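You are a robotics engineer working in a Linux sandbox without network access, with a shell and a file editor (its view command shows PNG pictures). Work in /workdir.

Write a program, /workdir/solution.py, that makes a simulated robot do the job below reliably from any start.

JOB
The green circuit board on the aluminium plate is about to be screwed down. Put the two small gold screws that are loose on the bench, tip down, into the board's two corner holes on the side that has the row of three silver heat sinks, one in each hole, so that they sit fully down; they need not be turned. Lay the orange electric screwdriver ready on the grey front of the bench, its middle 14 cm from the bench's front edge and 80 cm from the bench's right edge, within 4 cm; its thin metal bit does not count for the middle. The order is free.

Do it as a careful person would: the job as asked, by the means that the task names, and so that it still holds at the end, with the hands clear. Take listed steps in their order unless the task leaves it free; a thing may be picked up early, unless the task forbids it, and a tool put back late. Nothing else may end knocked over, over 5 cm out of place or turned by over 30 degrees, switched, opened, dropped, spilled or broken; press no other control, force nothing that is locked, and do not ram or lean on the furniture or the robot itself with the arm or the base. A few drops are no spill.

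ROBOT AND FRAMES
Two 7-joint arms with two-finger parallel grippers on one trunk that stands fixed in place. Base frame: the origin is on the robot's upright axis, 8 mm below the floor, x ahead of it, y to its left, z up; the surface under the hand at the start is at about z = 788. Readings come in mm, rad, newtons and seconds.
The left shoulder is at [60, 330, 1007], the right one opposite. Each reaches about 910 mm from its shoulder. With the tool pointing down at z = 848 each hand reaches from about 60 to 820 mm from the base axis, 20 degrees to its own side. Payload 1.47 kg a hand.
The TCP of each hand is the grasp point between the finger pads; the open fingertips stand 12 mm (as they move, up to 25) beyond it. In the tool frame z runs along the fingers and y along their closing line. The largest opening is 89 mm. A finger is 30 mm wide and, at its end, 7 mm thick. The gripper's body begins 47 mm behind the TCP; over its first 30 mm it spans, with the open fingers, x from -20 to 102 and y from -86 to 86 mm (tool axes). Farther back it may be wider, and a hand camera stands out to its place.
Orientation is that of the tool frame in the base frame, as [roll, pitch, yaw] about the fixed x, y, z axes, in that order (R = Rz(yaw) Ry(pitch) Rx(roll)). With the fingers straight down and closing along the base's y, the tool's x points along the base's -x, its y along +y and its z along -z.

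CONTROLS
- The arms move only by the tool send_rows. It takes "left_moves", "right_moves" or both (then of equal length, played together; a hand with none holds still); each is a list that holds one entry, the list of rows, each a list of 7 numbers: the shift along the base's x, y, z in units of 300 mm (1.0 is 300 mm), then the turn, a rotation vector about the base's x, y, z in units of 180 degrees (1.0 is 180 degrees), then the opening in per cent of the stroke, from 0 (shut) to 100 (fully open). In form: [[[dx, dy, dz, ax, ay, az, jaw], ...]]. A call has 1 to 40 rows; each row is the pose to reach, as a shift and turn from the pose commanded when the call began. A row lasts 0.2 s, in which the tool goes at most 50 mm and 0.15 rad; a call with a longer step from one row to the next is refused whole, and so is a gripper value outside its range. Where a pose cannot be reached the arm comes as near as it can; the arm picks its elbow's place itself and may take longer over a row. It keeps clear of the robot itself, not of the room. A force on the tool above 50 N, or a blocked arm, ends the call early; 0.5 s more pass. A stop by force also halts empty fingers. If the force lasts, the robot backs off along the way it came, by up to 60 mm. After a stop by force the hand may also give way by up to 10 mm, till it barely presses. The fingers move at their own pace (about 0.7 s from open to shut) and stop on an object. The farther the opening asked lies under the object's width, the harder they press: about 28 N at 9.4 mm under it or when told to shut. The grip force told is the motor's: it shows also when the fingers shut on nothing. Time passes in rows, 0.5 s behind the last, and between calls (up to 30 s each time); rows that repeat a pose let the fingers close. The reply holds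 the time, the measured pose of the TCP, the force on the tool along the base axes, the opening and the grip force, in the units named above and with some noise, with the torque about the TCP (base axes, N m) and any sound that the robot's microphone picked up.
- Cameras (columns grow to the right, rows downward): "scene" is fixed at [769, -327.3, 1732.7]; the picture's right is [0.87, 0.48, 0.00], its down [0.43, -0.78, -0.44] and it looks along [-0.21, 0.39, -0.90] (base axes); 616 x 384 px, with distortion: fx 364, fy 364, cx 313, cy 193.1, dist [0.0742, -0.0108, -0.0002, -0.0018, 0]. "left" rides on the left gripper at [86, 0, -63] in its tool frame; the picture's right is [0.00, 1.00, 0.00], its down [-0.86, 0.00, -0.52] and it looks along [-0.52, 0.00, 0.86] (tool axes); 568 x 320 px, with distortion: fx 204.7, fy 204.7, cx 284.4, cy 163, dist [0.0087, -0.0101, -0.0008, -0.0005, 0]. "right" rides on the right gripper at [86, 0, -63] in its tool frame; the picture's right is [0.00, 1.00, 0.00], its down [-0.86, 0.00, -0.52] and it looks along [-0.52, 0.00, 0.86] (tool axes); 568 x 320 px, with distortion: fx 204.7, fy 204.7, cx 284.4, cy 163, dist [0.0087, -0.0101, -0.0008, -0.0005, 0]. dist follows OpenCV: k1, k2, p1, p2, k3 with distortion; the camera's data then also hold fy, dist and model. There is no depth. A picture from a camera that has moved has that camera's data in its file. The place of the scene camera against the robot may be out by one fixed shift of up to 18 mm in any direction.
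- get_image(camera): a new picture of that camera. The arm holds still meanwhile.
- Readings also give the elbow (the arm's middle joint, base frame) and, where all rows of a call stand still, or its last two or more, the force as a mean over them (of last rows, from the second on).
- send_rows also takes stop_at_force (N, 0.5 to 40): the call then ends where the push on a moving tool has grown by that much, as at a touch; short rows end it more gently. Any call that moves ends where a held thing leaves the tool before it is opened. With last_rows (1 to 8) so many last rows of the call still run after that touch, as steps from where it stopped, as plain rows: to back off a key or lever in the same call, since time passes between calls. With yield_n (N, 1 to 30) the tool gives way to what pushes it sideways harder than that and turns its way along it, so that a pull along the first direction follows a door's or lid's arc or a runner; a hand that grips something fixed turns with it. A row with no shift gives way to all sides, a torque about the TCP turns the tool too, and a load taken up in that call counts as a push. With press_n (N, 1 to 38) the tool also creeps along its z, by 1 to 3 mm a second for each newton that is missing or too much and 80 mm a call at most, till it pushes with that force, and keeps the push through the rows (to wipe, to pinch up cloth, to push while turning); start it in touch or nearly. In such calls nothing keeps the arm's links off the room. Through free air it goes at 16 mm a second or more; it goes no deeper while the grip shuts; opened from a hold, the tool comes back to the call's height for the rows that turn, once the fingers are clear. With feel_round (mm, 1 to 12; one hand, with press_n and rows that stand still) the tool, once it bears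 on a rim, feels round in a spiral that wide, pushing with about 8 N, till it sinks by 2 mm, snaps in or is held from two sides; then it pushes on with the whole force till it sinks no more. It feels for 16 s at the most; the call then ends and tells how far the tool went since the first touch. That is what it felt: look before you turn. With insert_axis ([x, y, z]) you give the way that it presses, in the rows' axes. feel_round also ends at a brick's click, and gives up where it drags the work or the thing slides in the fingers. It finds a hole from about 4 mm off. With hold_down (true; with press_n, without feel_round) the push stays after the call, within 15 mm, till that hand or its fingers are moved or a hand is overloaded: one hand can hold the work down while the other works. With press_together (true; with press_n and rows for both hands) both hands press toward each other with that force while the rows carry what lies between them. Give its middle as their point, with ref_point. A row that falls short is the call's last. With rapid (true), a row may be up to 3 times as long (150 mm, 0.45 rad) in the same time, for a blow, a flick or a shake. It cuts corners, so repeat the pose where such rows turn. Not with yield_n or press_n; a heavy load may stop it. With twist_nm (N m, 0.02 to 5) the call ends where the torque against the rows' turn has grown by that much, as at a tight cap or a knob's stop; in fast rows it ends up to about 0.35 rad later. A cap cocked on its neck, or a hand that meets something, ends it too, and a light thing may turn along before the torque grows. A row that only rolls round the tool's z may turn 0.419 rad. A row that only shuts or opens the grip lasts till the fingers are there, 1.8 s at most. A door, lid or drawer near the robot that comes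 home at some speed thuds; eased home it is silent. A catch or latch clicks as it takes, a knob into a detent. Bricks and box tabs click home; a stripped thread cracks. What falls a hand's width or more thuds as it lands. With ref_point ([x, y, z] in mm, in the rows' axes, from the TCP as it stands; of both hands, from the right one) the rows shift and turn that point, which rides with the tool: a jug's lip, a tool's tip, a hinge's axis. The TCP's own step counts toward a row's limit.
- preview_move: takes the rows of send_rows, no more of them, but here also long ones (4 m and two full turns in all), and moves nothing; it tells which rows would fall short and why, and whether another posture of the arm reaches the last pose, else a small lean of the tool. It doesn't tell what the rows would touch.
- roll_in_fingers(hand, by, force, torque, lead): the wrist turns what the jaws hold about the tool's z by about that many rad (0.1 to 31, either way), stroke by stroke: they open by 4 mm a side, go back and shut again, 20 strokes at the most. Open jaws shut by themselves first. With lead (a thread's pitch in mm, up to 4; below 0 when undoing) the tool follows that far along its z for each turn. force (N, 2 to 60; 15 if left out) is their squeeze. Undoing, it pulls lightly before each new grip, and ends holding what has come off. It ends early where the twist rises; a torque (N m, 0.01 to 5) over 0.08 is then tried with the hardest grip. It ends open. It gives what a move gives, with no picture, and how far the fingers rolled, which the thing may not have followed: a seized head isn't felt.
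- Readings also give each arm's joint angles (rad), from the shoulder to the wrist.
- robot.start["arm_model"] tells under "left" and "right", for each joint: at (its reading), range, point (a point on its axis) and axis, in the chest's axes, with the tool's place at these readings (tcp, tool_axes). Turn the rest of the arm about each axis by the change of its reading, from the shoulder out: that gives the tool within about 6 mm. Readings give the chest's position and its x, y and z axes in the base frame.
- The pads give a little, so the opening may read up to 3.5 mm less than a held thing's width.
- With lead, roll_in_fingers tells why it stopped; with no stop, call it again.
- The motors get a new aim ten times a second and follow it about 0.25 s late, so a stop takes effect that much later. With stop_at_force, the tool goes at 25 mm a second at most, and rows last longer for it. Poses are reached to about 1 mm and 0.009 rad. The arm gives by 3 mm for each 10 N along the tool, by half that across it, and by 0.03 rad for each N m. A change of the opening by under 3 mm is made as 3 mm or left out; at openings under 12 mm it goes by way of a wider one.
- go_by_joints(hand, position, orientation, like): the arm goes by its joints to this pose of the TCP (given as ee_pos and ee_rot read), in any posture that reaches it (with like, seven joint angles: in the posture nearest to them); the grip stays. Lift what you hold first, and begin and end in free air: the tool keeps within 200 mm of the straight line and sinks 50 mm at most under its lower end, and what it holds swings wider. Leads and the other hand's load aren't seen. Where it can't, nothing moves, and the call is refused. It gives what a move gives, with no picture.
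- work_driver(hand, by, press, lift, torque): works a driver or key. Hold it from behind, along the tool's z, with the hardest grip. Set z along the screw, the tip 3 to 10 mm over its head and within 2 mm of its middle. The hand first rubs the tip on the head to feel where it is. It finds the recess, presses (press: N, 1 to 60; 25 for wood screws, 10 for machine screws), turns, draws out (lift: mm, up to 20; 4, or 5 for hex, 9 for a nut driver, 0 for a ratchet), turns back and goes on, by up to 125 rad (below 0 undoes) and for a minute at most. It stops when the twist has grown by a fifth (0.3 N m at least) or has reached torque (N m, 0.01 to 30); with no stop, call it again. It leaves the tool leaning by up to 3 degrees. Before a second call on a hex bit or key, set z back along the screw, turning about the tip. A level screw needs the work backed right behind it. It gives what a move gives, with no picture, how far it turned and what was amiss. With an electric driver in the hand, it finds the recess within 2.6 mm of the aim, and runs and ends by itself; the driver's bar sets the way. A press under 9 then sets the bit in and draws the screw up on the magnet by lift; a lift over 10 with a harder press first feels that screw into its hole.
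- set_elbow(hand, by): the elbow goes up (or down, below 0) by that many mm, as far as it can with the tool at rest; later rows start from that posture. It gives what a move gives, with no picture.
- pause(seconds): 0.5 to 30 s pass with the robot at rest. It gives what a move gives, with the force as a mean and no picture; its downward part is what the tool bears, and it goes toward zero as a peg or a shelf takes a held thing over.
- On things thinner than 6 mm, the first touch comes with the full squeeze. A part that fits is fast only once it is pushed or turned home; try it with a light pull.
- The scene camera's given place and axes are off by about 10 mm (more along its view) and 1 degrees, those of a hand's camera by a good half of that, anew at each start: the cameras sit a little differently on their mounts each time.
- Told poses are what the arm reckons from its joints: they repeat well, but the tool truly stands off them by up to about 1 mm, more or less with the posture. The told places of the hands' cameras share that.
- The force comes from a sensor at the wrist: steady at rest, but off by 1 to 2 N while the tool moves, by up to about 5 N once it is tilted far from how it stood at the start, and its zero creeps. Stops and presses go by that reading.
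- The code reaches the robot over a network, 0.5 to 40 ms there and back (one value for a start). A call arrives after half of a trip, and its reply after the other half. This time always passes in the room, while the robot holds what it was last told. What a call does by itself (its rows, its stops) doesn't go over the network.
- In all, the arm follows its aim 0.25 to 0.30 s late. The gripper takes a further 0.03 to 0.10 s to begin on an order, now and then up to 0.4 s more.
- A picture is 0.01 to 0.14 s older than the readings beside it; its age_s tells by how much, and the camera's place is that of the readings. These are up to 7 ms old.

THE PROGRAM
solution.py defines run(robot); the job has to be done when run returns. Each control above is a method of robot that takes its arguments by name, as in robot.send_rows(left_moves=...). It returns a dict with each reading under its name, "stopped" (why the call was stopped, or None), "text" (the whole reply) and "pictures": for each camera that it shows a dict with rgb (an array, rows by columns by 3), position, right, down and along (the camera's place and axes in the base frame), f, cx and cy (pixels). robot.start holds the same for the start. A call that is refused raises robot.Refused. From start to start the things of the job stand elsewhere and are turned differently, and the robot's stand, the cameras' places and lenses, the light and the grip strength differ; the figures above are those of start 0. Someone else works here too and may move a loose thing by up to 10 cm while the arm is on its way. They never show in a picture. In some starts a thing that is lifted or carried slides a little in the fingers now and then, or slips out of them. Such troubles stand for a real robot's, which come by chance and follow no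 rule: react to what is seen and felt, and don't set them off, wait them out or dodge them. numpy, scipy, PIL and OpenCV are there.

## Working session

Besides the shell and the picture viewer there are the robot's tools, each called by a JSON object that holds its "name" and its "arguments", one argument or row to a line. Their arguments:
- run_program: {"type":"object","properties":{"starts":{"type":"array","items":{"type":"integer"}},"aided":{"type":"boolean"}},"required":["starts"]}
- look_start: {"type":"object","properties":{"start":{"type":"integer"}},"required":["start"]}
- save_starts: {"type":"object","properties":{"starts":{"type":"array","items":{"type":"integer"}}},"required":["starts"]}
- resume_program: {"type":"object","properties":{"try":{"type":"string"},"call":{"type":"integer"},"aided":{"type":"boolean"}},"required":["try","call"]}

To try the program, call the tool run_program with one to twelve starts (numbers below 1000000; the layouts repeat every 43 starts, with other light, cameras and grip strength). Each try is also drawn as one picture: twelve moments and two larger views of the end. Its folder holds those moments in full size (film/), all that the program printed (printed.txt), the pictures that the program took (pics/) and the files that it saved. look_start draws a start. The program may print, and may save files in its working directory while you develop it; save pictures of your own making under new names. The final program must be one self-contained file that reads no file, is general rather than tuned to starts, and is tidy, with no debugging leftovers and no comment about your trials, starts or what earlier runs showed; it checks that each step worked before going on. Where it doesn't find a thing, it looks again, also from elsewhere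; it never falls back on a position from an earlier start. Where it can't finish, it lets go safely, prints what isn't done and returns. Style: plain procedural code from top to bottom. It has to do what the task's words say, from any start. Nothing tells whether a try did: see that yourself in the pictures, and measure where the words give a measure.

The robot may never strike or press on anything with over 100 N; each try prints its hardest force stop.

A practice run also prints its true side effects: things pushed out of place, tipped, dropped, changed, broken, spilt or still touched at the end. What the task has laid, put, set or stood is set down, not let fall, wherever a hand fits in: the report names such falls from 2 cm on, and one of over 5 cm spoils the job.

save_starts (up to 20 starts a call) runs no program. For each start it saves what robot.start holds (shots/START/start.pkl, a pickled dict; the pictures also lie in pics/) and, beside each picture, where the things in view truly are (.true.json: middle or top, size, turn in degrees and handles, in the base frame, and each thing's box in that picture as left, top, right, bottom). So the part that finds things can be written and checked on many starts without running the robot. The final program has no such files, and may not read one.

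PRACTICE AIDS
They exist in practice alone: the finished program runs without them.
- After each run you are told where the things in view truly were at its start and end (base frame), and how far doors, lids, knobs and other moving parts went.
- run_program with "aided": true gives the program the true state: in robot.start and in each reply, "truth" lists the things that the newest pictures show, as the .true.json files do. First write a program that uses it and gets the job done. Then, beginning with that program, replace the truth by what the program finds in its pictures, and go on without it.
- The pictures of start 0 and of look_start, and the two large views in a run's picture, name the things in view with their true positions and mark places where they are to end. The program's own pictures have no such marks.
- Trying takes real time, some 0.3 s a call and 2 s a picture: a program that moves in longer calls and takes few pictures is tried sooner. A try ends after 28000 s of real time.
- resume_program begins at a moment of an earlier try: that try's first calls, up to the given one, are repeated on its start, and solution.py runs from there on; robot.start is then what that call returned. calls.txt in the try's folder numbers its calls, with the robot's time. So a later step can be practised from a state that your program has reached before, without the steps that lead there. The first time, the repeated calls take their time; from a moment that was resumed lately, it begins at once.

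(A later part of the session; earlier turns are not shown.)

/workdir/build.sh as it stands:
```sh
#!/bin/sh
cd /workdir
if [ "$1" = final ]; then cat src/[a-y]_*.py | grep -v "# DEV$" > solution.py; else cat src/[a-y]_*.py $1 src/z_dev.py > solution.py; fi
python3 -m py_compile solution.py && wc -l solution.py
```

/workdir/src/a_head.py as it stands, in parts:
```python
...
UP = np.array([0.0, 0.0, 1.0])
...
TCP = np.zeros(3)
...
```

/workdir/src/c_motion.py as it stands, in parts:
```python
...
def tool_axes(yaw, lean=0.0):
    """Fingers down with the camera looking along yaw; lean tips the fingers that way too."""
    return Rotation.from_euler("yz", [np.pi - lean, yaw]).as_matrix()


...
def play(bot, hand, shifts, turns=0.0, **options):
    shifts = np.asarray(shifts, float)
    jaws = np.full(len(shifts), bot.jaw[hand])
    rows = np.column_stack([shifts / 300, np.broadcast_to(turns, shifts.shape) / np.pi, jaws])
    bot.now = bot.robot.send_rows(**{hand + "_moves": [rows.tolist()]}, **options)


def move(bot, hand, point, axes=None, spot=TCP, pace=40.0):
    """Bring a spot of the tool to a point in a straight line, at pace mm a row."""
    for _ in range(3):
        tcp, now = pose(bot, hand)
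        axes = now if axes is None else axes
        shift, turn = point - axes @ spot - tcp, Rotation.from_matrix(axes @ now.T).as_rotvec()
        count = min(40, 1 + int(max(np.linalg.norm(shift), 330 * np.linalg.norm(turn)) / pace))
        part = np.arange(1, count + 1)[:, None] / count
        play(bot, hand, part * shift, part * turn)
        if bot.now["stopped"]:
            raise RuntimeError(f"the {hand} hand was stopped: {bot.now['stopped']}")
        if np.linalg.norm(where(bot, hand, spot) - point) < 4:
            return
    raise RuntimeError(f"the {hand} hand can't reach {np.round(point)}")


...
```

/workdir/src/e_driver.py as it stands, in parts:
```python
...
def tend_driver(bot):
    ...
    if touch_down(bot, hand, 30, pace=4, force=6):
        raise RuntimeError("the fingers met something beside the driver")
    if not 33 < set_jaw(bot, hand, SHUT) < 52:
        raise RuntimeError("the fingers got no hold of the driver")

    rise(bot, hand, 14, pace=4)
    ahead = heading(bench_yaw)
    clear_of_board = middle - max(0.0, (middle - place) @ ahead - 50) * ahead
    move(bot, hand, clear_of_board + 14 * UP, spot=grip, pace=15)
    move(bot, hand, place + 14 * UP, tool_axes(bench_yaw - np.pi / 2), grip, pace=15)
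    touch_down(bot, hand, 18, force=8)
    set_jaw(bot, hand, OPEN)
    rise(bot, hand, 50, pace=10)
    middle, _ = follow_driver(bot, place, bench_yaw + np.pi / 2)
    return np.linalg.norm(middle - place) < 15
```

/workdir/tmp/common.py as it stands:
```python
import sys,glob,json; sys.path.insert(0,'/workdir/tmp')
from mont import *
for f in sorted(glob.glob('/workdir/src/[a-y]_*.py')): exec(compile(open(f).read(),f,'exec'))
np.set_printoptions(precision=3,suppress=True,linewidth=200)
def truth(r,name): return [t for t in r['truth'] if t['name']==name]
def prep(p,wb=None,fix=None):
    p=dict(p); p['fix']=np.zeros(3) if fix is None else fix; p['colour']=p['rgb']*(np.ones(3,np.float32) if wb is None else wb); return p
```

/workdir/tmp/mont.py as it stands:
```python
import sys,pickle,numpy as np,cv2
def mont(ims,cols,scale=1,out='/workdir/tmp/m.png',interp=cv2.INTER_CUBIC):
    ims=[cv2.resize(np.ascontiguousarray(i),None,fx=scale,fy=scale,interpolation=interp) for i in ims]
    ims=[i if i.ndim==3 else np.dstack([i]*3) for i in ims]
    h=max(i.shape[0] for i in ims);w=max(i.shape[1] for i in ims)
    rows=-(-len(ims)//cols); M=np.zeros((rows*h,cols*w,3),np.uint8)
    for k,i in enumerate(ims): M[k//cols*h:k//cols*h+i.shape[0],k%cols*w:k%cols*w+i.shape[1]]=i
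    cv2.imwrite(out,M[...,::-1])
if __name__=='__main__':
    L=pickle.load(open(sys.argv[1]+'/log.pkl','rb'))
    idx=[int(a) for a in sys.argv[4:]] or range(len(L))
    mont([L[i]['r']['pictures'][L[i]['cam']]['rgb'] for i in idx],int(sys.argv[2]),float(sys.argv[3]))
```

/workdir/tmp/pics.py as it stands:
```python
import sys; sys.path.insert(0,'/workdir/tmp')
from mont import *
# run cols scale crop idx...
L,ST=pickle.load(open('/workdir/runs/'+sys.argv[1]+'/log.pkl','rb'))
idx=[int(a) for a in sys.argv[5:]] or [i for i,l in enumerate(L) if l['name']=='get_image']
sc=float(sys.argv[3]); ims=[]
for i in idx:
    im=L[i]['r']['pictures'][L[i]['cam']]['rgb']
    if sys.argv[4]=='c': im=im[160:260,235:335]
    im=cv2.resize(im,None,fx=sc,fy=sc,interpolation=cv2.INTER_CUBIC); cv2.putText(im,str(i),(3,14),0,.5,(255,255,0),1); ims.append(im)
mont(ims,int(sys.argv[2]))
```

```bash
cd /workdir && python3 tmp/pics.py 039_start43004 2 1 f 0 2 4 8
```

```text
(no output)
```

View /workdir/tmp/m.png

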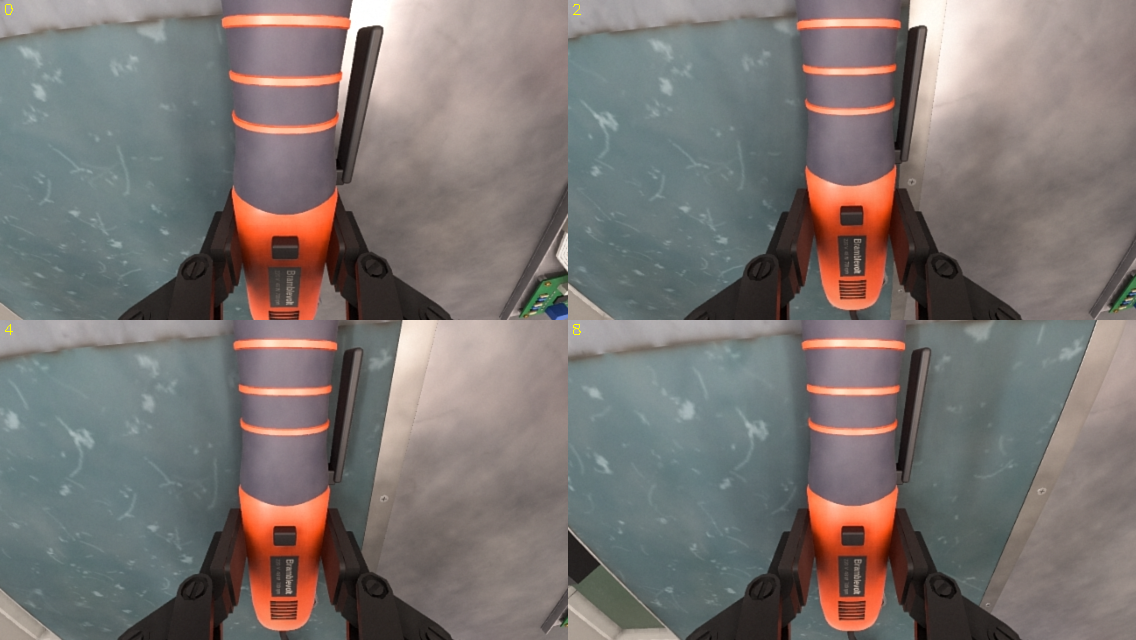

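```bash
cd /workdir && python3 - <<'EOF'
import pickle,glob,numpy as np
D=[]
for d in sorted(glob.glob('/workdir/runs/03[678]_start*')+glob.glob('/workdir/runs/02[5678]_start*')):
    L,ST=pickle.load(open(d+'/log.pkl','rb'))
    F=[l['r']['right_force'] for l in L if l['name']=='send_rows' and 'r' in l and l['st'].endswith('move>play') and 'tend_driver' in l['st'] and 35<l['r']['right_width']<50]
    if len(F)>=3: D.append((round(float(np.linalg.norm(np.diff(F[:3],axis=0),axis=1).max()),1),d[14:]))
print(len(D),sorted(D)[-10:])
EOF
```

```text
60 [(0.9, '036_start183'), (0.9, '036_start187'), (1.0, '027_start62'), (1.0, '038_start43009'), (1.0, '038_start86013'), (1.1, '028_start143'), (5.3, '028_start88'), (11.7, '038_start43008'), (12.1, '028_start91'), (15.5, '038_start43004')]
```

```bash
cd /workdir && python3 - <<'EOF'
def sub(p,a,b):
    p='/workdir/src/'+p; s=open(p).read(); assert s.count(a)==1,(p,a); open(p,'w').write(s.replace(a,b))
sub('c_motion.py',"def move(bot, hand, point, axes=None, spot=TCP, pace=40.0):","def move(bot, hand, point, axes=None, spot=TCP, pace=40.0, **options):")
sub('c_motion.py',"play(bot, hand, part * shift, part * turn)","play(bot, hand, part * shift, part * turn, **options)")
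sub('e_driver.py',"""    move(bot, hand, clear_of_board + 14 * UP, spot=grip, pace=15)
    move(bot, hand, place + 14 * UP, tool_axes(bench_yaw - np.pi / 2), grip, pace=15)
""","""    for point, axes in ((clear_of_board, None), (place, tool_axes(bench_yaw - np.pi / 2))):
        move(bot, hand, point + 14 * UP, axes, grip, pace=15, stop_at_force=5)  # stops at a slip or snag
""")
EOF
cat tmp/mktab.py tmp/e14.py; ./build.sh
```

```text
exec(open('/workdir/tmp/common.py').read())
tab=[]
for run in sys.argv[1:]:
  for d in sorted(glob.glob(f'/workdir/runs/{run}_start*')):
    L,ST=pickle.load(open(d+'/log.pkl','rb'))
    for n,args,_ in ST.get('seat_screw',[]):
        hole=args[0]; i=n-1
        while 'seat_screw' in L[i]['st']: i-=1
        tab.append(([ (L[k]['last']['time'],*L[k]['last'][hole.hand+'_ee_pos']) for k in range(i,n+1)],hole.hand,hole.place.tolist(),hole.axes.tolist(),hole.side,{k:v.tolist() for k,v in ST['fix'].items()},{k:v.tolist() for k,v in ST['gain'].items()},ST['find_holes'][0][2].tolist()))
open('/workdir/tmp/tab.py','w').write('TAB='+repr(json.loads(json.dumps(tab)))+'''
def restore(robot):
    s=robot.start
    e=min(TAB,key=lambda e:min(np.linalg.norm(np.array(k)-[s['time'],*s[e[1]+'_ee_pos']]) for k in e[0]))
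    axes=np.array(e[3])
    hole=SimpleNamespace(hand=e[1],place=np.array(e[2]),axes=axes,seated=None,side=e[4],inward=-e[4]*axes[:,1])
    bot=SimpleNamespace(robot=robot,now=s,jaw=dict.fromkeys(SIDE,NARROW),gain={k:np.array(v,np.float32) for k,v in e[6].items()},fix={k:np.array(v) for k,v in e[5].items()},bench_z=hole.place[2]-BOARD_HEIGHT,row=np.array(e[7]),holes={'left' if e[4]>0 else 'right':hole},driver_place=None)
    return bot,hole
def st(bot,hole,tag=''):
    r=bot.now; h=hole.hand; P=where(bot,h,PINCH)-hole.place-RIM*UP
    T=r.get('truth',[]); H=[np.array(t['top']) for t in T if 'hole' in t['name'] and np.linalg.norm(t['top']-hole.place)<20]
    S=[t for t in T if t['name']=='board screw' and np.linalg.norm(t['centre']-hole.place)<60]
    s=f"{(S[0]['centre']-H[0]).astype(int)}t{S[0]['tilt']}" if S and H else 'gone'
    print(' '.join(f"{tag} {P@-hole.axes[:,0]:.1f} {P@hole.inward:.1f} {P[2]:.1f} w{r[h+'_width']}{'S' if r.get('stopped') else ''} {s}".split()))
''')
def run(robot):
    bot,hole=restore(robot)
    print(see_through(bot,tend_hole,list(bot.holes)[0]))
880 solution.py
```

{"name": "run_program", "arguments": {
  "starts": [43004,43008,91,88,43009,43016,43017,43018,43019,43000],
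  "aided": true
}}

```text
start 43004: the program ran to its end; ended at 397 s after 275 calls; force stops 0; side effects: none; picture: runs/040_start43004/film.png
truly, at the start (base frame, mm): near left screw hole top [683.0, 65.0, 784.0], turned -94.0 degrees; near right screw hole top [681.0, -102.0, 784.0], turned -94.0 degrees; electric screwdriver middle [608.0, -370.0, 796.0], turned -98.0 degrees; grey bench front top [455.0, 142.0, 774.0], turned -94.0 degrees; screwdriver bit middle [624.0, -229.0, 796.0], turned to -0.0 degrees (shut 0.0, open 360.0); torque ring middle [619.0, -270.0, 796.0], turned to -0.0 degrees (shut -60.0, open 60.0); direction switch middle [605.0, -366.0, 820.0], slid to 0.0 (shut 0.0, open 9.0); screwdriver trigger middle [636.0, -327.0, 796.0], turned to -0.0 degrees (shut 0.0, open 6.0); bright blue parts bin middle [656.0, 374.0, 797.0], turned -96.0 degrees; air screwdriver bit middle [746.0, -246.0, 783.0], turned to 0.0 degrees (shut 0.0, open 360.0); dark blue parts bin middle [730.0, 364.0, 794.0], turned -95.0 degrees; power board middle [754.0, -19.0, 814.0], turned -91.0 degrees; aluminium chassis plate middle [773.0, -44.0, 822.0], turned -91.0 degrees
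truly, at the end (base frame, mm): board screw middle [683.0, 65.0, 783.0], turned -105.0 degrees; near left screw hole top [683.0, 65.0, 784.0], turned -94.0 degrees; board screw middle [681.0, -102.0, 783.0], turned -112.0 degrees; near right screw hole top [681.0, -102.0, 784.0], turned -94.0 degrees; electric screwdriver middle [443.0, -130.0, 796.0], turned -94.0 degrees; grey bench front top [455.0, 142.0, 774.0], turned -94.0 degrees; bright blue parts bin middle [656.0, 374.0, 797.0], turned -96.0 degrees
truly, parts that move: screwdriver bit turns from 0 (shut) to 360 (open) degrees: -0 at the start, -0 to -0 on the way, -0 at the end; torque ring turns from -60 (shut) to 60 (open) degrees: -0 at the start, -0 to -0 on the way, 0 at the end; direction switch slides from 0 (shut) to 9 (open) mm: 0 at the start, 0 to 0 on the way, 0 at the end; screwdriver trigger turns from 0 (shut) to 6 (open) degrees: -0 at the start, -0 to -0 on the way, -0 at the end; air screwdriver bit turns from 0 (shut) to 360 (open) degrees: 0 at the start, 0 to 0 on the way, 0 at the end; air screwdriver lever turns from 0 (shut) to 6 (open) degrees: -0 at the start, -0 to -0 on the way, -0 at the end

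start 43008: the program ran to its end; ended at 383 s after 280 calls; force stops 0; side effects: none; picture: runs/040_start43008/film.png
truly, at the start (base frame, mm): board screw middle [427.0, 190.0, 779.0], turned -89.0 degrees; near left screw hole top [621.0, 102.0, 789.0], turned -89.0 degrees; near right screw hole top [634.0, -65.0, 789.0], turned -89.0 degrees; electric screwdriver middle [578.0, -342.0, 802.0], turned -118.0 degrees; grey bench front top [388.0, 159.0, 780.0], turned -89.0 degrees; direction switch middle [577.0, -337.0, 826.0], slid to 0.0 (shut 0.0, open 9.0); torque ring middle [622.0, -251.0, 802.0], turned to -0.0 degrees (shut -60.0, open 60.0); screwdriver trigger middle [619.0, -310.0, 802.0], turned to -0.0 degrees (shut 0.0, open 6.0); screwdriver bit middle [641.0, -214.0, 802.0], turned to -0.0 degrees (shut 0.0, open 360.0); air screwdriver bit middle [710.0, -203.0, 788.0], turned to 0.0 degrees (shut 0.0, open 360.0); power board middle [700.0, 24.0, 819.0], turned -86.0 degrees; aluminium chassis plate middle [720.0, 1.0, 827.0], turned -86.0 degrees; thermistor wire middle [779.0, -80.0, 836.0]
truly, at the end (base frame, mm): board screw middle [621.0, 102.0, 788.0], turned -63.0 degrees; near left screw hole top [621.0, 102.0, 789.0], turned -89.0 degrees; board screw middle [634.0, -65.0, 788.0], turned -96.0 degrees; near right screw hole top [634.0, -65.0, 789.0], turned -89.0 degrees; electric screwdriver middle [411.0, -113.0, 802.0], turned -90.0 degrees; grey bench front top [388.0, 159.0, 780.0], turned -89.0 degrees; bright blue parts bin middle [568.0, 407.0, 803.0], turned -91.0 degrees; dark blue parts bin middle [643.0, 403.0, 800.0], turned -90.0 degrees
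truly, parts that move: direction switch slides from 0 (shut) to 9 (open) mm: 0 at the start, 0 to 0 on the way, 0 at the end; torque ring turns from -60 (shut) to 60 (open) degrees: -0 at the start, -0 to -0 on the way, -0 at the end; screwdriver trigger turns from 0 (shut) to 6 (open) degrees: -0 at the start, -0 to -0 on the way, -0 at the end; screwdriver bit turns from 0 (shut) to 360 (open) degrees: -0 at the start, -0 to -0 on the way, 0 at the end; air screwdriver bit turns from 0 (shut) to 360 (open) degrees: 0 at the start, 0 to 0 on the way, 0 at the end; air screwdriver lever turns from 0 (shut) to 6 (open) degrees: -0 at the start, -0 to -0 on the way, -0 at the end

start 91: the program ran to its end; ended at 359 s after 253 calls; force stops 0; side effects: none; picture: runs/040_start91/film.png
truly, at the start (base frame, mm): near left screw hole top [639.0, 126.0, 784.0], turned -94.0 degrees; near right screw hole top [636.0, -41.0, 784.0], turned -94.0 degrees; electric screwdriver middle [577.0, -267.0, 797.0], turned -153.0 degrees; grey bench front top [412.0, 204.0, 775.0], turned -94.0 degrees; direction switch middle [579.0, -263.0, 821.0], slid to 0.0 (shut 0.0, open 9.0); screwdriver trigger middle [628.0, -265.0, 797.0], turned to -0.0 degrees (shut 0.0, open 6.0); power board middle [710.0, 41.0, 814.0], turned -91.0 degrees; torque ring middle [665.0, -219.0, 797.0], turned to 0.0 degrees (shut -60.0, open 60.0); screwdriver bit middle [702.0, -200.0, 797.0], turned to -0.0 degrees (shut 0.0, open 360.0); air screwdriver bit middle [700.0, -186.0, 783.0], turned to 0.0 degrees (shut 0.0, open 360.0); aluminium chassis plate middle [728.0, 16.0, 822.0], turned -91.0 degrees; bright blue parts bin middle [614.0, 435.0, 798.0], turned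 -96.0 degrees; dark blue parts bin middle [688.0, 424.0, 795.0], turned -96.0 degrees; coiled air hose middle [840.0, -299.0, 1034.0]; thermistor wire middle [779.0, -69.0, 830.0]
truly, at the end (base frame, mm): board screw middle [639.0, 126.0, 783.0], turned -108.0 degrees; near left screw hole top [639.0, 126.0, 784.0], turned -94.0 degrees; board screw middle [636.0, -41.0, 783.0], turned -88.0 degrees; near right screw hole top [636.0, -41.0, 784.0], turned -94.0 degrees; electric screwdriver middle [408.0, -64.0, 797.0], turned -94.0 degrees; grey bench front top [412.0, 204.0, 775.0], turned -94.0 degrees; bright blue parts bin middle [614.0, 435.0, 798.0], turned -96.0 degrees; screwdriver cord middle [628.0, -593.0, 780.0]; dark blue parts bin middle [688.0, 424.0, 795.0], turned -96.0 degrees
truly, parts that move: direction switch slides from 0 (shut) to 9 (open) mm: 0 at the start, 0 to 0 on the way, 0 at the end; screwdriver trigger turns from 0 (shut) to 6 (open) degrees: -0 at the start, -0 to -0 on the way, -0 at the end; torque ring turns from -60 (shut) to 60 (open) degrees: 0 at the start, 0 to 0 on the way, 0 at the end; screwdriver bit turns from 0 (shut) to 360 (open) degrees: -0 at the start, -0 to -0 on the way, -0 at the end; air screwdriver bit turns from 0 (shut) to 360 (open) degrees: 0 at the start, 0 to 0 on the way, 0 at the end; air screwdriver lever turns from 0 (shut) to 6 (open) degrees: -0 at the start, -0 to -0 on the way, -0 at the end

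start 88: the program ran to its end; ended at 364 s after 264 calls; force stops 0; side effects: none; picture: runs/040_start88/film.png
truly, at the start (base frame, mm): near left screw hole top [593.0, 47.0, 782.0], turned -93.0 degrees; near right screw hole top [592.0, -120.0, 782.0], turned -93.0 degrees; electric screwdriver middle [482.0, -292.0, 794.0], turned -94.0 degrees; grey bench front top [365.0, 123.0, 773.0], turned -93.0 degrees; direction switch middle [479.0, -288.0, 819.0], slid to 0.0 (shut 0.0, open 9.0); screwdriver trigger middle [507.0, -247.0, 794.0], turned to -0.0 degrees (shut 0.0, open 6.0); torque ring middle [486.0, -191.0, 794.0], turned to -0.0 degrees (shut -60.0, open 60.0); screwdriver bit middle [489.0, -150.0, 794.0], turned to -0.0 degrees (shut 0.0, open 360.0); air screwdriver bit middle [657.0, -264.0, 781.0], turned to 0.0 degrees (shut 0.0, open 360.0); coiled air hose middle [799.0, -376.0, 1032.0]; sensor lead middle [735.0, -228.0, 788.0]; sensor lead middle [735.0, -225.0, 788.0]; thermistor wire middle [736.0, -147.0, 828.0]; small panel lug middle [727.0, -360.0, 775.0], turned -174.0 degrees; aluminium chassis plate middle [684.0, -62.0, 820.0], turned -90.0 degrees; air screwdriver middle [756.0, -266.0, 781.0], turned -1.0 degrees
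truly, at the end (base frame, mm): board screw middle [593.0, 46.0, 781.0], turned -113.0 degrees; near left screw hole top [593.0, 47.0, 782.0], turned -93.0 degrees; board screw middle [592.0, -121.0, 781.0], turned -114.0 degrees; near right screw hole top [592.0, -120.0, 782.0], turned -93.0 degrees; electric screwdriver middle [361.0, -148.0, 794.0], turned -94.0 degrees; grey bench front top [365.0, 123.0, 773.0], turned -93.0 degrees; bright blue parts bin middle [565.0, 356.0, 795.0], turned -95.0 degrees; white screw pot middle [604.0, 589.0, 789.0], turned -93.0 degrees; dark blue parts bin middle [640.0, 345.0, 792.0], turned -95.0 degrees; screwdriver trigger middle [386.0, -103.0, 794.0], turned to -0.0 degrees (shut 0.0, open 6.0); screwdriver cord middle [586.0, -675.0, 778.0]; lid middle [595.0, 685.0, 777.0], turned -93.0 degrees
truly, parts that move: direction switch slides from 0 (shut) to 9 (open) mm: 0 at the start, 0 to 0 on the way, 0 at the end; screwdriver trigger turns from 0 (shut) to 6 (open) degrees: -0 at the start, -0 to -0 on the way, -0 at the end; torque ring turns from -60 (shut) to 60 (open) degrees: -0 at the start, -0 to -0 on the way, -0 at the end; screwdriver bit turns from 0 (shut) to 360 (open) degrees: -0 at the start, -0 to -0 on the way, 0 at the end; air screwdriver bit turns from 0 (shut) to 360 (open) degrees: 0 at the start, 0 to 0 on the way, 0 at the end

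start 43009: the program ran to its end; ended at 375 s after 258 calls; force stops 0; side effects: none; picture: runs/040_start43009/film.png
truly, at the start (base frame, mm): near left screw hole top [713.0, 174.0, 780.0], turned -87.0 degrees; near right screw hole top [730.0, 8.0, 780.0], turned -87.0 degrees; electric screwdriver middle [653.0, -230.0, 792.0], turned -168.0 degrees; grey bench front top [477.0, 224.0, 770.0], turned -87.0 degrees; direction switch middle [656.0, -226.0, 816.0], slid to 0.0 (shut 0.0, open 9.0)
truly, at the end (base frame, mm): board screw middle [713.0, 174.0, 779.0], turned -107.0 degrees; near left screw hole top [713.0, 174.0, 780.0], turned -87.0 degrees; board screw middle [730.0, 8.0, 779.0], turned -144.0 degrees; near right screw hole top [730.0, 8.0, 780.0], turned -87.0 degrees; electric screwdriver middle [504.0, -43.0, 792.0], turned -88.0 degrees; grey bench front top [477.0, 224.0, 770.0], turned -87.0 degrees; bright blue parts bin middle [650.0, 478.0, 793.0], turned -89.0 degrees
truly, parts that move: direction switch slides from 0 (shut) to 9 (open) mm: 0 at the start, 0 to 0 on the way, 0 at the end; air screwdriver bit turns from 0 (shut) to 360 (open) degrees: 0 at the start, 0 to 0 on the way, 0 at the end; torque ring turns from -60 (shut) to 60 (open) degrees: 0 at the start, 0 to 0 on the way, 0 at the end; screwdriver trigger turns from 0 (shut) to 6 (open) degrees: -0 at the start, -0 to -0 on the way, -0 at the end; screwdriver bit turns from 0 (shut) to 360 (open) degrees: -0 at the start, -0 to -0 on the way, -0 at the end; air screwdriver lever turns from 0 (shut) to 6 (open) degrees: -0 at the start, -0 to -0 on the way, -0 at the end

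start 43016: the program ran to its end; ended at 1051 s after 844 calls; force stops 0; side effects: none; picture: runs/040_start43016/film.png
truly, at the start (base frame, mm): near left screw hole top [680.0, 151.0, 780.0], turned -85.0 degrees; near right screw hole top [703.0, -14.0, 780.0], turned -85.0 degrees; electric screwdriver middle [647.0, -297.0, 792.0], turned -156.0 degrees; grey bench front top [443.0, 193.0, 770.0], turned -85.0 degrees; direction switch middle [649.0, -293.0, 817.0], slid to 0.0 (shut 0.0, open 9.0); screwdriver trigger middle [699.0, -298.0, 792.0], turned to -0.0 degrees (shut 0.0, open 6.0); bright blue parts bin middle [606.0, 453.0, 793.0], turned -87.0 degrees; torque ring middle [738.0, -253.0, 792.0], turned to 0.0 degrees (shut -60.0, open 60.0); power board middle [763.0, 79.0, 810.0], turned -82.0 degrees
truly, at the end (base frame, mm): board screw middle [680.0, 152.0, 779.0], turned -103.0 degrees; near left screw hole top [680.0, 151.0, 780.0], turned -85.0 degrees; near right screw hole top [703.0, -14.0, 780.0], turned -85.0 degrees; electric screwdriver middle [477.0, -76.0, 792.0], turned -85.0 degrees; grey bench front top [443.0, 193.0, 770.0], turned -85.0 degrees; bright blue parts bin middle [606.0, 453.0, 793.0], turned -87.0 degrees; dark blue parts bin middle [681.0, 454.0, 790.0], turned -86.0 degrees
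truly, parts that move: direction switch slides from 0 (shut) to 9 (open) mm: 0 at the start, 0 to 0 on the way, 0 at the end; screwdriver trigger turns from 0 (shut) to 6 (open) degrees: -0 at the start, -0 to -0 on the way, -0 at the end; torque ring turns from -60 (shut) to 60 (open) degrees: 0 at the start, 0 to 0 on the way, 0 at the end; air screwdriver bit turns from 0 (shut) to 360 (open) degrees: 0 at the start, 0 to 0 on the way, 0 at the end; screwdriver bit turns from 0 (shut) to 360 (open) degrees: -0 at the start, -0 to -0 on the way, -0 at the end; air screwdriver lever turns from 0 (shut) to 6 (open) degrees: -0 at the start, -0 to -0 on the way, -0 at the end
Not done: the screw for the right corner hole (the fingers got no hold of the screw).

start 43017: the program ran to its end; ended at 376 s after 269 calls; force stops 0; side effects: none; picture: runs/040_start43017/film.png
truly, at the start (base frame, mm): near left screw hole top [660.0, 120.0, 780.0], turned -92.0 degrees; near right screw hole top [663.0, -47.0, 780.0], turned -92.0 degrees; electric screwdriver middle [608.0, -303.0, 793.0], turned -132.0 degrees; grey bench front top [430.0, 190.0, 771.0], turned -92.0 degrees; direction switch middle [608.0, -298.0, 817.0], slid to 0.0 (shut 0.0, open 9.0); power board middle [734.0, 38.0, 810.0], turned -89.0 degrees; screwdriver trigger middle [656.0, -283.0, 793.0], turned to -0.0 degrees (shut 0.0, open 6.0); torque ring middle [673.0, -226.0, 793.0], turned to -0.0 degrees (shut -60.0, open 60.0); screwdriver bit middle [701.0, -196.0, 793.0], turned to -0.0 degrees (shut 0.0, open 360.0); bright blue parts bin middle [624.0, 428.0, 794.0], turned -94.0 degrees; aluminium chassis plate middle [753.0, 14.0, 818.0], turned -89.0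 degrees; air screwdriver bit middle [732.0, -189.0, 779.0], turned to 0.0 degrees (shut 0.0, open 360.0); dark blue parts bin middle [699.0, 419.0, 791.0], turned -93.0 degrees
truly, at the end (base frame, mm): board screw middle [660.0, 120.0, 779.0], turned -95.0 degrees; near left screw hole top [660.0, 120.0, 780.0], turned -92.0 degrees; board screw middle [663.0, -47.0, 779.0], turned -100.0 degrees; near right screw hole top [663.0, -47.0, 780.0], turned -92.0 degrees; electric screwdriver middle [433.0, -80.0, 793.0], turned -92.0 degrees; grey bench front top [430.0, 190.0, 771.0], turned -92.0 degrees; bright blue parts bin middle [624.0, 428.0, 794.0], turned -94.0 degrees
truly, parts that move: direction switch slides from 0 (shut) to 9 (open) mm: 0 at the start, 0 to 0 on the way, 0 at the end; screwdriver trigger turns from 0 (shut) to 6 (open) degrees: -0 at the start, -0 to -0 on the way, -0 at the end; torque ring turns from -60 (shut) to 60 (open) degrees: -0 at the start, -0 to -0 on the way, -0 at the end; screwdriver bit turns from 0 (shut) to 360 (open) degrees: -0 at the start, -0 to -0 on the way, 0 at the end; air screwdriver bit turns from 0 (shut) to 360 (open) degrees: 0 at the start, 0 to 0 on the way, 0 at the end; air screwdriver lever turns from 0 (shut) to 6 (open) degrees: -0 at the start, -0 to -0 on the way, -0 at the end

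start 43018: the program ran to its end; ended at 391 s after 281 calls; force stops 0; side effects: none; picture: runs/040_start43018/film.png
truly, at the start (base frame, mm): near left screw hole top [645.0, 234.0, 795.0], turned -90.0 degrees; near right screw hole top [653.0, 67.0, 795.0], turned -90.0 degrees; electric screwdriver middle [543.0, -140.0, 807.0], turned -85.0 degrees; grey bench front top [414.0, 298.0, 785.0], turned -90.0 degrees; direction switch middle [540.0, -136.0, 831.0], slid to 0.0 (shut 0.0, open 9.0); torque ring middle [531.0, -40.0, 807.0], turned to -0.0 degrees (shut -60.0, open 60.0); screwdriver bit middle [528.0, 1.0, 807.0], turned to -0.0 degrees (shut 0.0, open 360.0); screwdriver trigger middle [561.0, -91.0, 807.0], turned to -0.0 degrees (shut 0.0, open 6.0); air screwdriver bit middle [726.0, -73.0, 794.0], turned to 0.0 degrees (shut 0.0, open 360.0); power board middle [722.0, 154.0, 825.0], turned -87.0 degrees; aluminium chassis plate middle [741.0, 130.0, 833.0], turned -87.0 degrees
truly, at the end (base frame, mm): board screw middle [645.0, 234.0, 794.0], turned -107.0 degrees; near left screw hole top [645.0, 234.0, 795.0], turned -90.0 degrees; board screw middle [653.0, 67.0, 794.0], turned -106.0 degrees; near right screw hole top [653.0, 67.0, 795.0], turned -90.0 degrees; electric screwdriver middle [420.0, 26.0, 807.0], turned -90.0 degrees; grey bench front top [414.0, 298.0, 785.0], turned -90.0 degrees; bright blue parts bin middle [601.0, 541.0, 808.0], turned -92.0 degrees; screwdriver bit middle [418.0, 168.0, 807.0], turned to -0.0 degrees (shut 0.0, open 360.0); torque ring middle [418.0, 127.0, 807.0], turned to 0.0 degrees (shut -60.0, open 60.0); screwdriver cord middle [672.0, -489.0, 791.0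]; dark blue parts bin middle [676.0, 534.0, 805.0], turned -92.0 degrees
truly, parts that move: direction switch slides from 0 (shut) to 9 (open) mm: 0 at the start, 0 to 0 on the way, 0 at the end; torque ring turns from -60 (shut) to 60 (open) degrees: -0 at the start, -0 to -0 on the way, 0 at the end; screwdriver bit turns from 0 (shut) to 360 (open) degrees: -0 at the start, -0 to -0 on the way, -0 at the end; screwdriver trigger turns from 0 (shut) to 6 (open) degrees: -0 at the start, -0 to -0 on the way, -0 at the end; air screwdriver bit turns from 0 (shut) to 360 (open) degrees: 0 at the start, 0 to 0 on the way, 0 at the end; air screwdriver lever turns from 0 (shut) to 6 (open) degrees: -0 at the start, -0 to -0 on the way, -0 at the end

start 43019: the program ran to its end; ended at 397 s after 277 calls; force stops 0; side effects: none; picture: runs/040_start43019/film.png
truly, at the start (base frame, mm): board screw middle [418.0, 153.0, 775.0], turned -93.0 degrees; near left screw hole top [605.0, 52.0, 786.0], turned -93.0 degrees; board screw middle [410.0, -17.0, 775.0], turned -93.0 degrees; near right screw hole top [607.0, -115.0, 786.0], turned -93.0 degrees; electric screwdriver middle [520.0, -382.0, 798.0], turned -122.0 degrees; grey bench front top [376.0, 125.0, 776.0], turned -93.0 degrees; direction switch middle [519.0, -377.0, 823.0], slid to 0.0 (shut 0.0, open 9.0); torque ring middle [571.0, -295.0, 798.0], turned to -0.0 degrees (shut -60.0, open 60.0); screwdriver trigger middle [564.0, -354.0, 798.0], turned to -0.0 degrees (shut 0.0, open 6.0); screwdriver bit middle [593.0, -260.0, 798.0], turned to -0.0 degrees (shut 0.0, open 360.0); bright blue parts bin middle [573.0, 361.0, 799.0], turned -95.0 degrees; power board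 middle [678.0, -31.0, 816.0], turned -90.0 degrees; dark blue parts bin middle [647.0, 351.0, 796.0], turned -94.0 degrees; air screwdriver bit middle [674.0, -258.0, 785.0], turned to 0.0 degrees (shut 0.0, open 360.0); dark green screw box middle [728.0, 323.0, 802.0], turned -94.0 degrees; aluminium chassis plate middle [697.0, -55.0, 824.0], turned -90.0 degrees
truly, at the end (base frame, mm): board screw middle [605.0, 52.0, 785.0], turned -110.0 degrees; near left screw hole top [605.0, 52.0, 786.0], turned -93.0 degrees; board screw middle [607.0, -115.0, 785.0], turned -109.0 degrees; near right screw hole top [607.0, -115.0, 786.0], turned -93.0 degrees; electric screwdriver middle [376.0, -141.0, 798.0], turned -93.0 degrees; grey bench front top [376.0, 125.0, 776.0], turned -93.0 degrees; bright blue parts bin middle [573.0, 361.0, 799.0], turned -95.0 degrees; direction switch middle [373.0, -137.0, 823.0], slid to 0.0 (shut 0.0, open 9.0); white screw pot middle [608.0, 595.0, 793.0], turned -93.0 degrees; dark blue parts bin middle [647.0, 351.0, 796.0], turned -94.0 degrees; screwdriver trigger middle [401.0, -95.0, 798.0], turned to -0.0 degrees (shut 0.0, open 6.0); screwdriver cord middle [605.0, -669.0, 782.0]; lid middle [597.0, 690.0, 781.0], turned -93.0 degrees
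truly, parts that move: direction switch slides from 0 (shut) to 9 (open) mm: 0 at the start, 0 to 0 on the way, 0 at the end; torque ring turns from -60 (shut) to 60 (open) degrees: -0 at the start, -0 to -0 on the way, 0 at the end; screwdriver trigger turns from 0 (shut) to 6 (open) degrees: -0 at the start, -0 to -0 on the way, -0 at the end; screwdriver bit turns from 0 (shut) to 360 (open) degrees: -0 at the start, -0 to -0 on the way, -0 at the end; air screwdriver bit turns from 0 (shut) to 360 (open) degrees: 0 at the start, 0 to 0 on the way, 0 at the end

start 43000: the program ran to its end; ended at 395 s after 279 calls; force stops 0; side effects: none; picture: runs/040_start43000/film.png
truly, at the start (base frame, mm): near left screw hole top [707.0, 196.0, 792.0], turned -94.0 degrees; near right screw hole top [704.0, 29.0, 792.0], turned -94.0 degrees; electric screwdriver middle [589.0, -227.0, 804.0], turned -95.0 degrees; grey bench front top [480.0, 275.0, 782.0], turned -94.0 degrees; screwdriver bit middle [600.0, -85.0, 804.0], turned to -0.0 degrees (shut 0.0, open 360.0); torque ring middle [596.0, -126.0, 804.0], turned to -0.0 degrees (shut -60.0, open 60.0); direction switch middle [586.0, -223.0, 828.0], slid to 0.0 (shut 0.0, open 9.0); screwdriver trigger middle [616.0, -183.0, 804.0], turned to -0.0 degrees (shut 0.0, open 6.0)
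truly, at the end (base frame, mm): board screw middle [708.0, 196.0, 791.0], turned -107.0 degrees; near left screw hole top [707.0, 196.0, 792.0], turned -94.0 degrees; board screw middle [704.0, 29.0, 791.0], turned -115.0 degrees; near right screw hole top [704.0, 29.0, 792.0], turned -94.0 degrees; electric screwdriver middle [469.0, 4.0, 804.0], turned -94.0 degrees; grey bench front top [480.0, 275.0, 782.0], turned -94.0 degrees; screwdriver bit middle [475.0, 146.0, 804.0], turned to 0.0 degrees (shut 0.0, open 360.0); bright blue parts bin middle [683.0, 505.0, 805.0], turned -96.0 degrees
truly, parts that move: screwdriver bit turns from 0 (shut) to 360 (open) degrees: -0 at the start, -0 to -0 on the way, 0 at the end; torque ring turns from -60 (shut) to 60 (open) degrees: -0 at the start, -0 to -0 on the way, -0 at the end; direction switch slides from 0 (shut) to 9 (open) mm: 0 at the start, 0 to 0 on the way, 0 at the end; screwdriver trigger turns from 0 (shut) to 6 (open) degrees: -0 at the start, -0 to -0 on the way, -0 at the end; air screwdriver bit turns from 0 (shut) to 360 (open) degrees: 0 at the start, 0 to 0 on the way, 0 at the end; air screwdriver lever turns from 0 (shut) to 6 (open) degrees: -0 at the start, -0 to -0 on the way, -0 at the end
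```

```bash
cd /workdir && python3 tmp/sum.py 040 | cut -c1-150 | uniq -f1; grep -v "see_driver\|find_" runs/040_start43016/notes.txt | cut -c1-100 | sed -n 1,40p; python3 - <<'EOF'
import pickle,numpy as np
L,ST=pickle.load(open('/workdir/runs/040_start43016/log.pkl','rb'))
prev=None
for i,l in enumerate(L):
    if l['name']=='get_image':
        T=[(t['centre'],t['tilt']) for t in l['r']['truth'] if t['name']=='board screw' and t['centre'][1]<100]
        if T and T!=prev: print(i,l['st'][-30:],T); prev=T
EOF
```

```text
88: t=364 [0 -1 -1]t0 [0 -1 -1]t0 drv [10 9 -1]t0 goal [7 9] slide [0.2,0.1] feel [1.9,2.1] seats 2
91: t=359 [0 0 -1]t0 [0 0 -1]t0 drv [13 12 0]t0 goal [10 11] slide [0.6,0.3] feel [2.0,2.1] seats 2
43000: t=395 [1 0 -1]t0 [0 0 -1]t0 drv [6 9 0]t0 goal [3 8] slide [0.1,0.4] feel [2.1,2.2] seats 2
43004: t=397 [0 0 -1]t0 [0 0 -1]t0 drv [3 8 0]t0 goal [1 6] slide [0.8,0.5] feel [2.2,2.1] seats 2
     [215] TROUBLE the right hand was stopped: stopped in row 4 (right hand): the force on the tool changed by as much as was asked; the commanded pos
43008: t=383 [0 0 -1]t0 [0 0 -1]t0 drv [15 7 0]t0 goal [11 4] slide [0.2,0.3] feel [2.3,2.1] seats 2
43009: t=375 [0 0 -1]t0 [0 0 -1]t0 drv [10 12 0]t0 goal [8 8] slide [0.5,0.9] feel [2.3,2.6] seats 2
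43016: t=1051 [0 1 -1]t0 [11 -7 -9]t0 drv [8 9 0]t0 goal [5 7] slide [0.4,0.4] feel [2.0] seats 2
     [199] TROUBLE the fingers found no ground beside the screw
     [827] TROUBLE the fingers got no hold of the screw
43017: t=376 [0 0 -1]t0 [0 0 -1]t0 drv [10 10 0]t0 goal [7 8] slide [0.1,0.3] feel [2.0,2.0] seats 2
43018: t=391 [0 0 -1]t0 [0 0 -1]t0 drv [6 8 0]t0 goal [3 5] slide [0.2,0.3] feel [2.2,2.1] seats 2
43019: t=397 [0 0 -1]t0 [0 0 -1]t0 drv [10 14 0]t0 goal [7 11] slide [0.9,0.2] feel [2.0,2.1] seats 2
[23] count_heat_sinks [] -> 3
[38] measure_hole ['left'] -> namespace(hand='left', place=([679.47, 152.13, 781.3 ]), axes=([[-0.99
[41] choose_screw [] -> None
[46] choose_screw [] -> ([481.13, 228.11, 771.6 ])
[52] shank 1.06
[58] pinch_screw ['left'] -> ([-9.79,0., 24.7 ])
[62] see_slide [] -> np.float64(0.4149581968440832)
[85] seat_screw [] -> None
[93] feel_head [] -> np.float64(1.950335945835377)
[122] measure_hole ['right'] -> namespace(hand='right', place=([703.37, -13.55, 781.25]), axes=([[-0
[125] choose_screw [] -> None
[130] choose_screw [] -> ([495.18,57.18, 771.55])
[136] shank 1.01
[145] pinch_screw ['right'] -> ([-9.16,0., 24.7 ])
[149] see_slide [] -> np.float64(0.3646611404587614)
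[169] seat_screw [] -> None
[172] choose_screw [] -> None
[177] choose_screw [] -> None
[180] choose_screw [] -> None
[183] choose_screw [] -> ([713.79, -21.62, 773.55])
[189] shank 1.08
[199] TROUBLE the fingers found no ground beside the screw
[207] choose_screw [] -> None
[212] choose_screw [] -> None
[215] choose_screw [] -> None
[218] choose_screw [] -> ([714.64, -21.55, 773.55])
[224] shank 1.07
[230] TROUBLE the fingers found no ground beside the screw
[238] choose_screw [] -> None
[243] choose_screw [] -> None
[246] choose_screw [] -> None
[249] choose_screw [] -> ([714.2 , -21.77, 773.55])
[255] shank 1.11
[259] TROUBLE the fingers found no ground beside the screw
[267] choose_screw [] -> None
[272] choose_screw [] -> None
[275] choose_screw [] -> None
[278] choose_screw [] -> ([714.21, -21.54, 773.55])
[284] shank 1.08
[286] TROUBLE the fingers found no ground beside the screw
8 e>take_hand>locate_camera>look [([495.0, 57.0, 769.0], 0)]
148 ugh>tend_hole>fetch_screw>look [([594.0, -28.0, 809.0], 0)]
171 see_through>tend_hole>look [([714.0, -21.0, 771.0], 0)]
```

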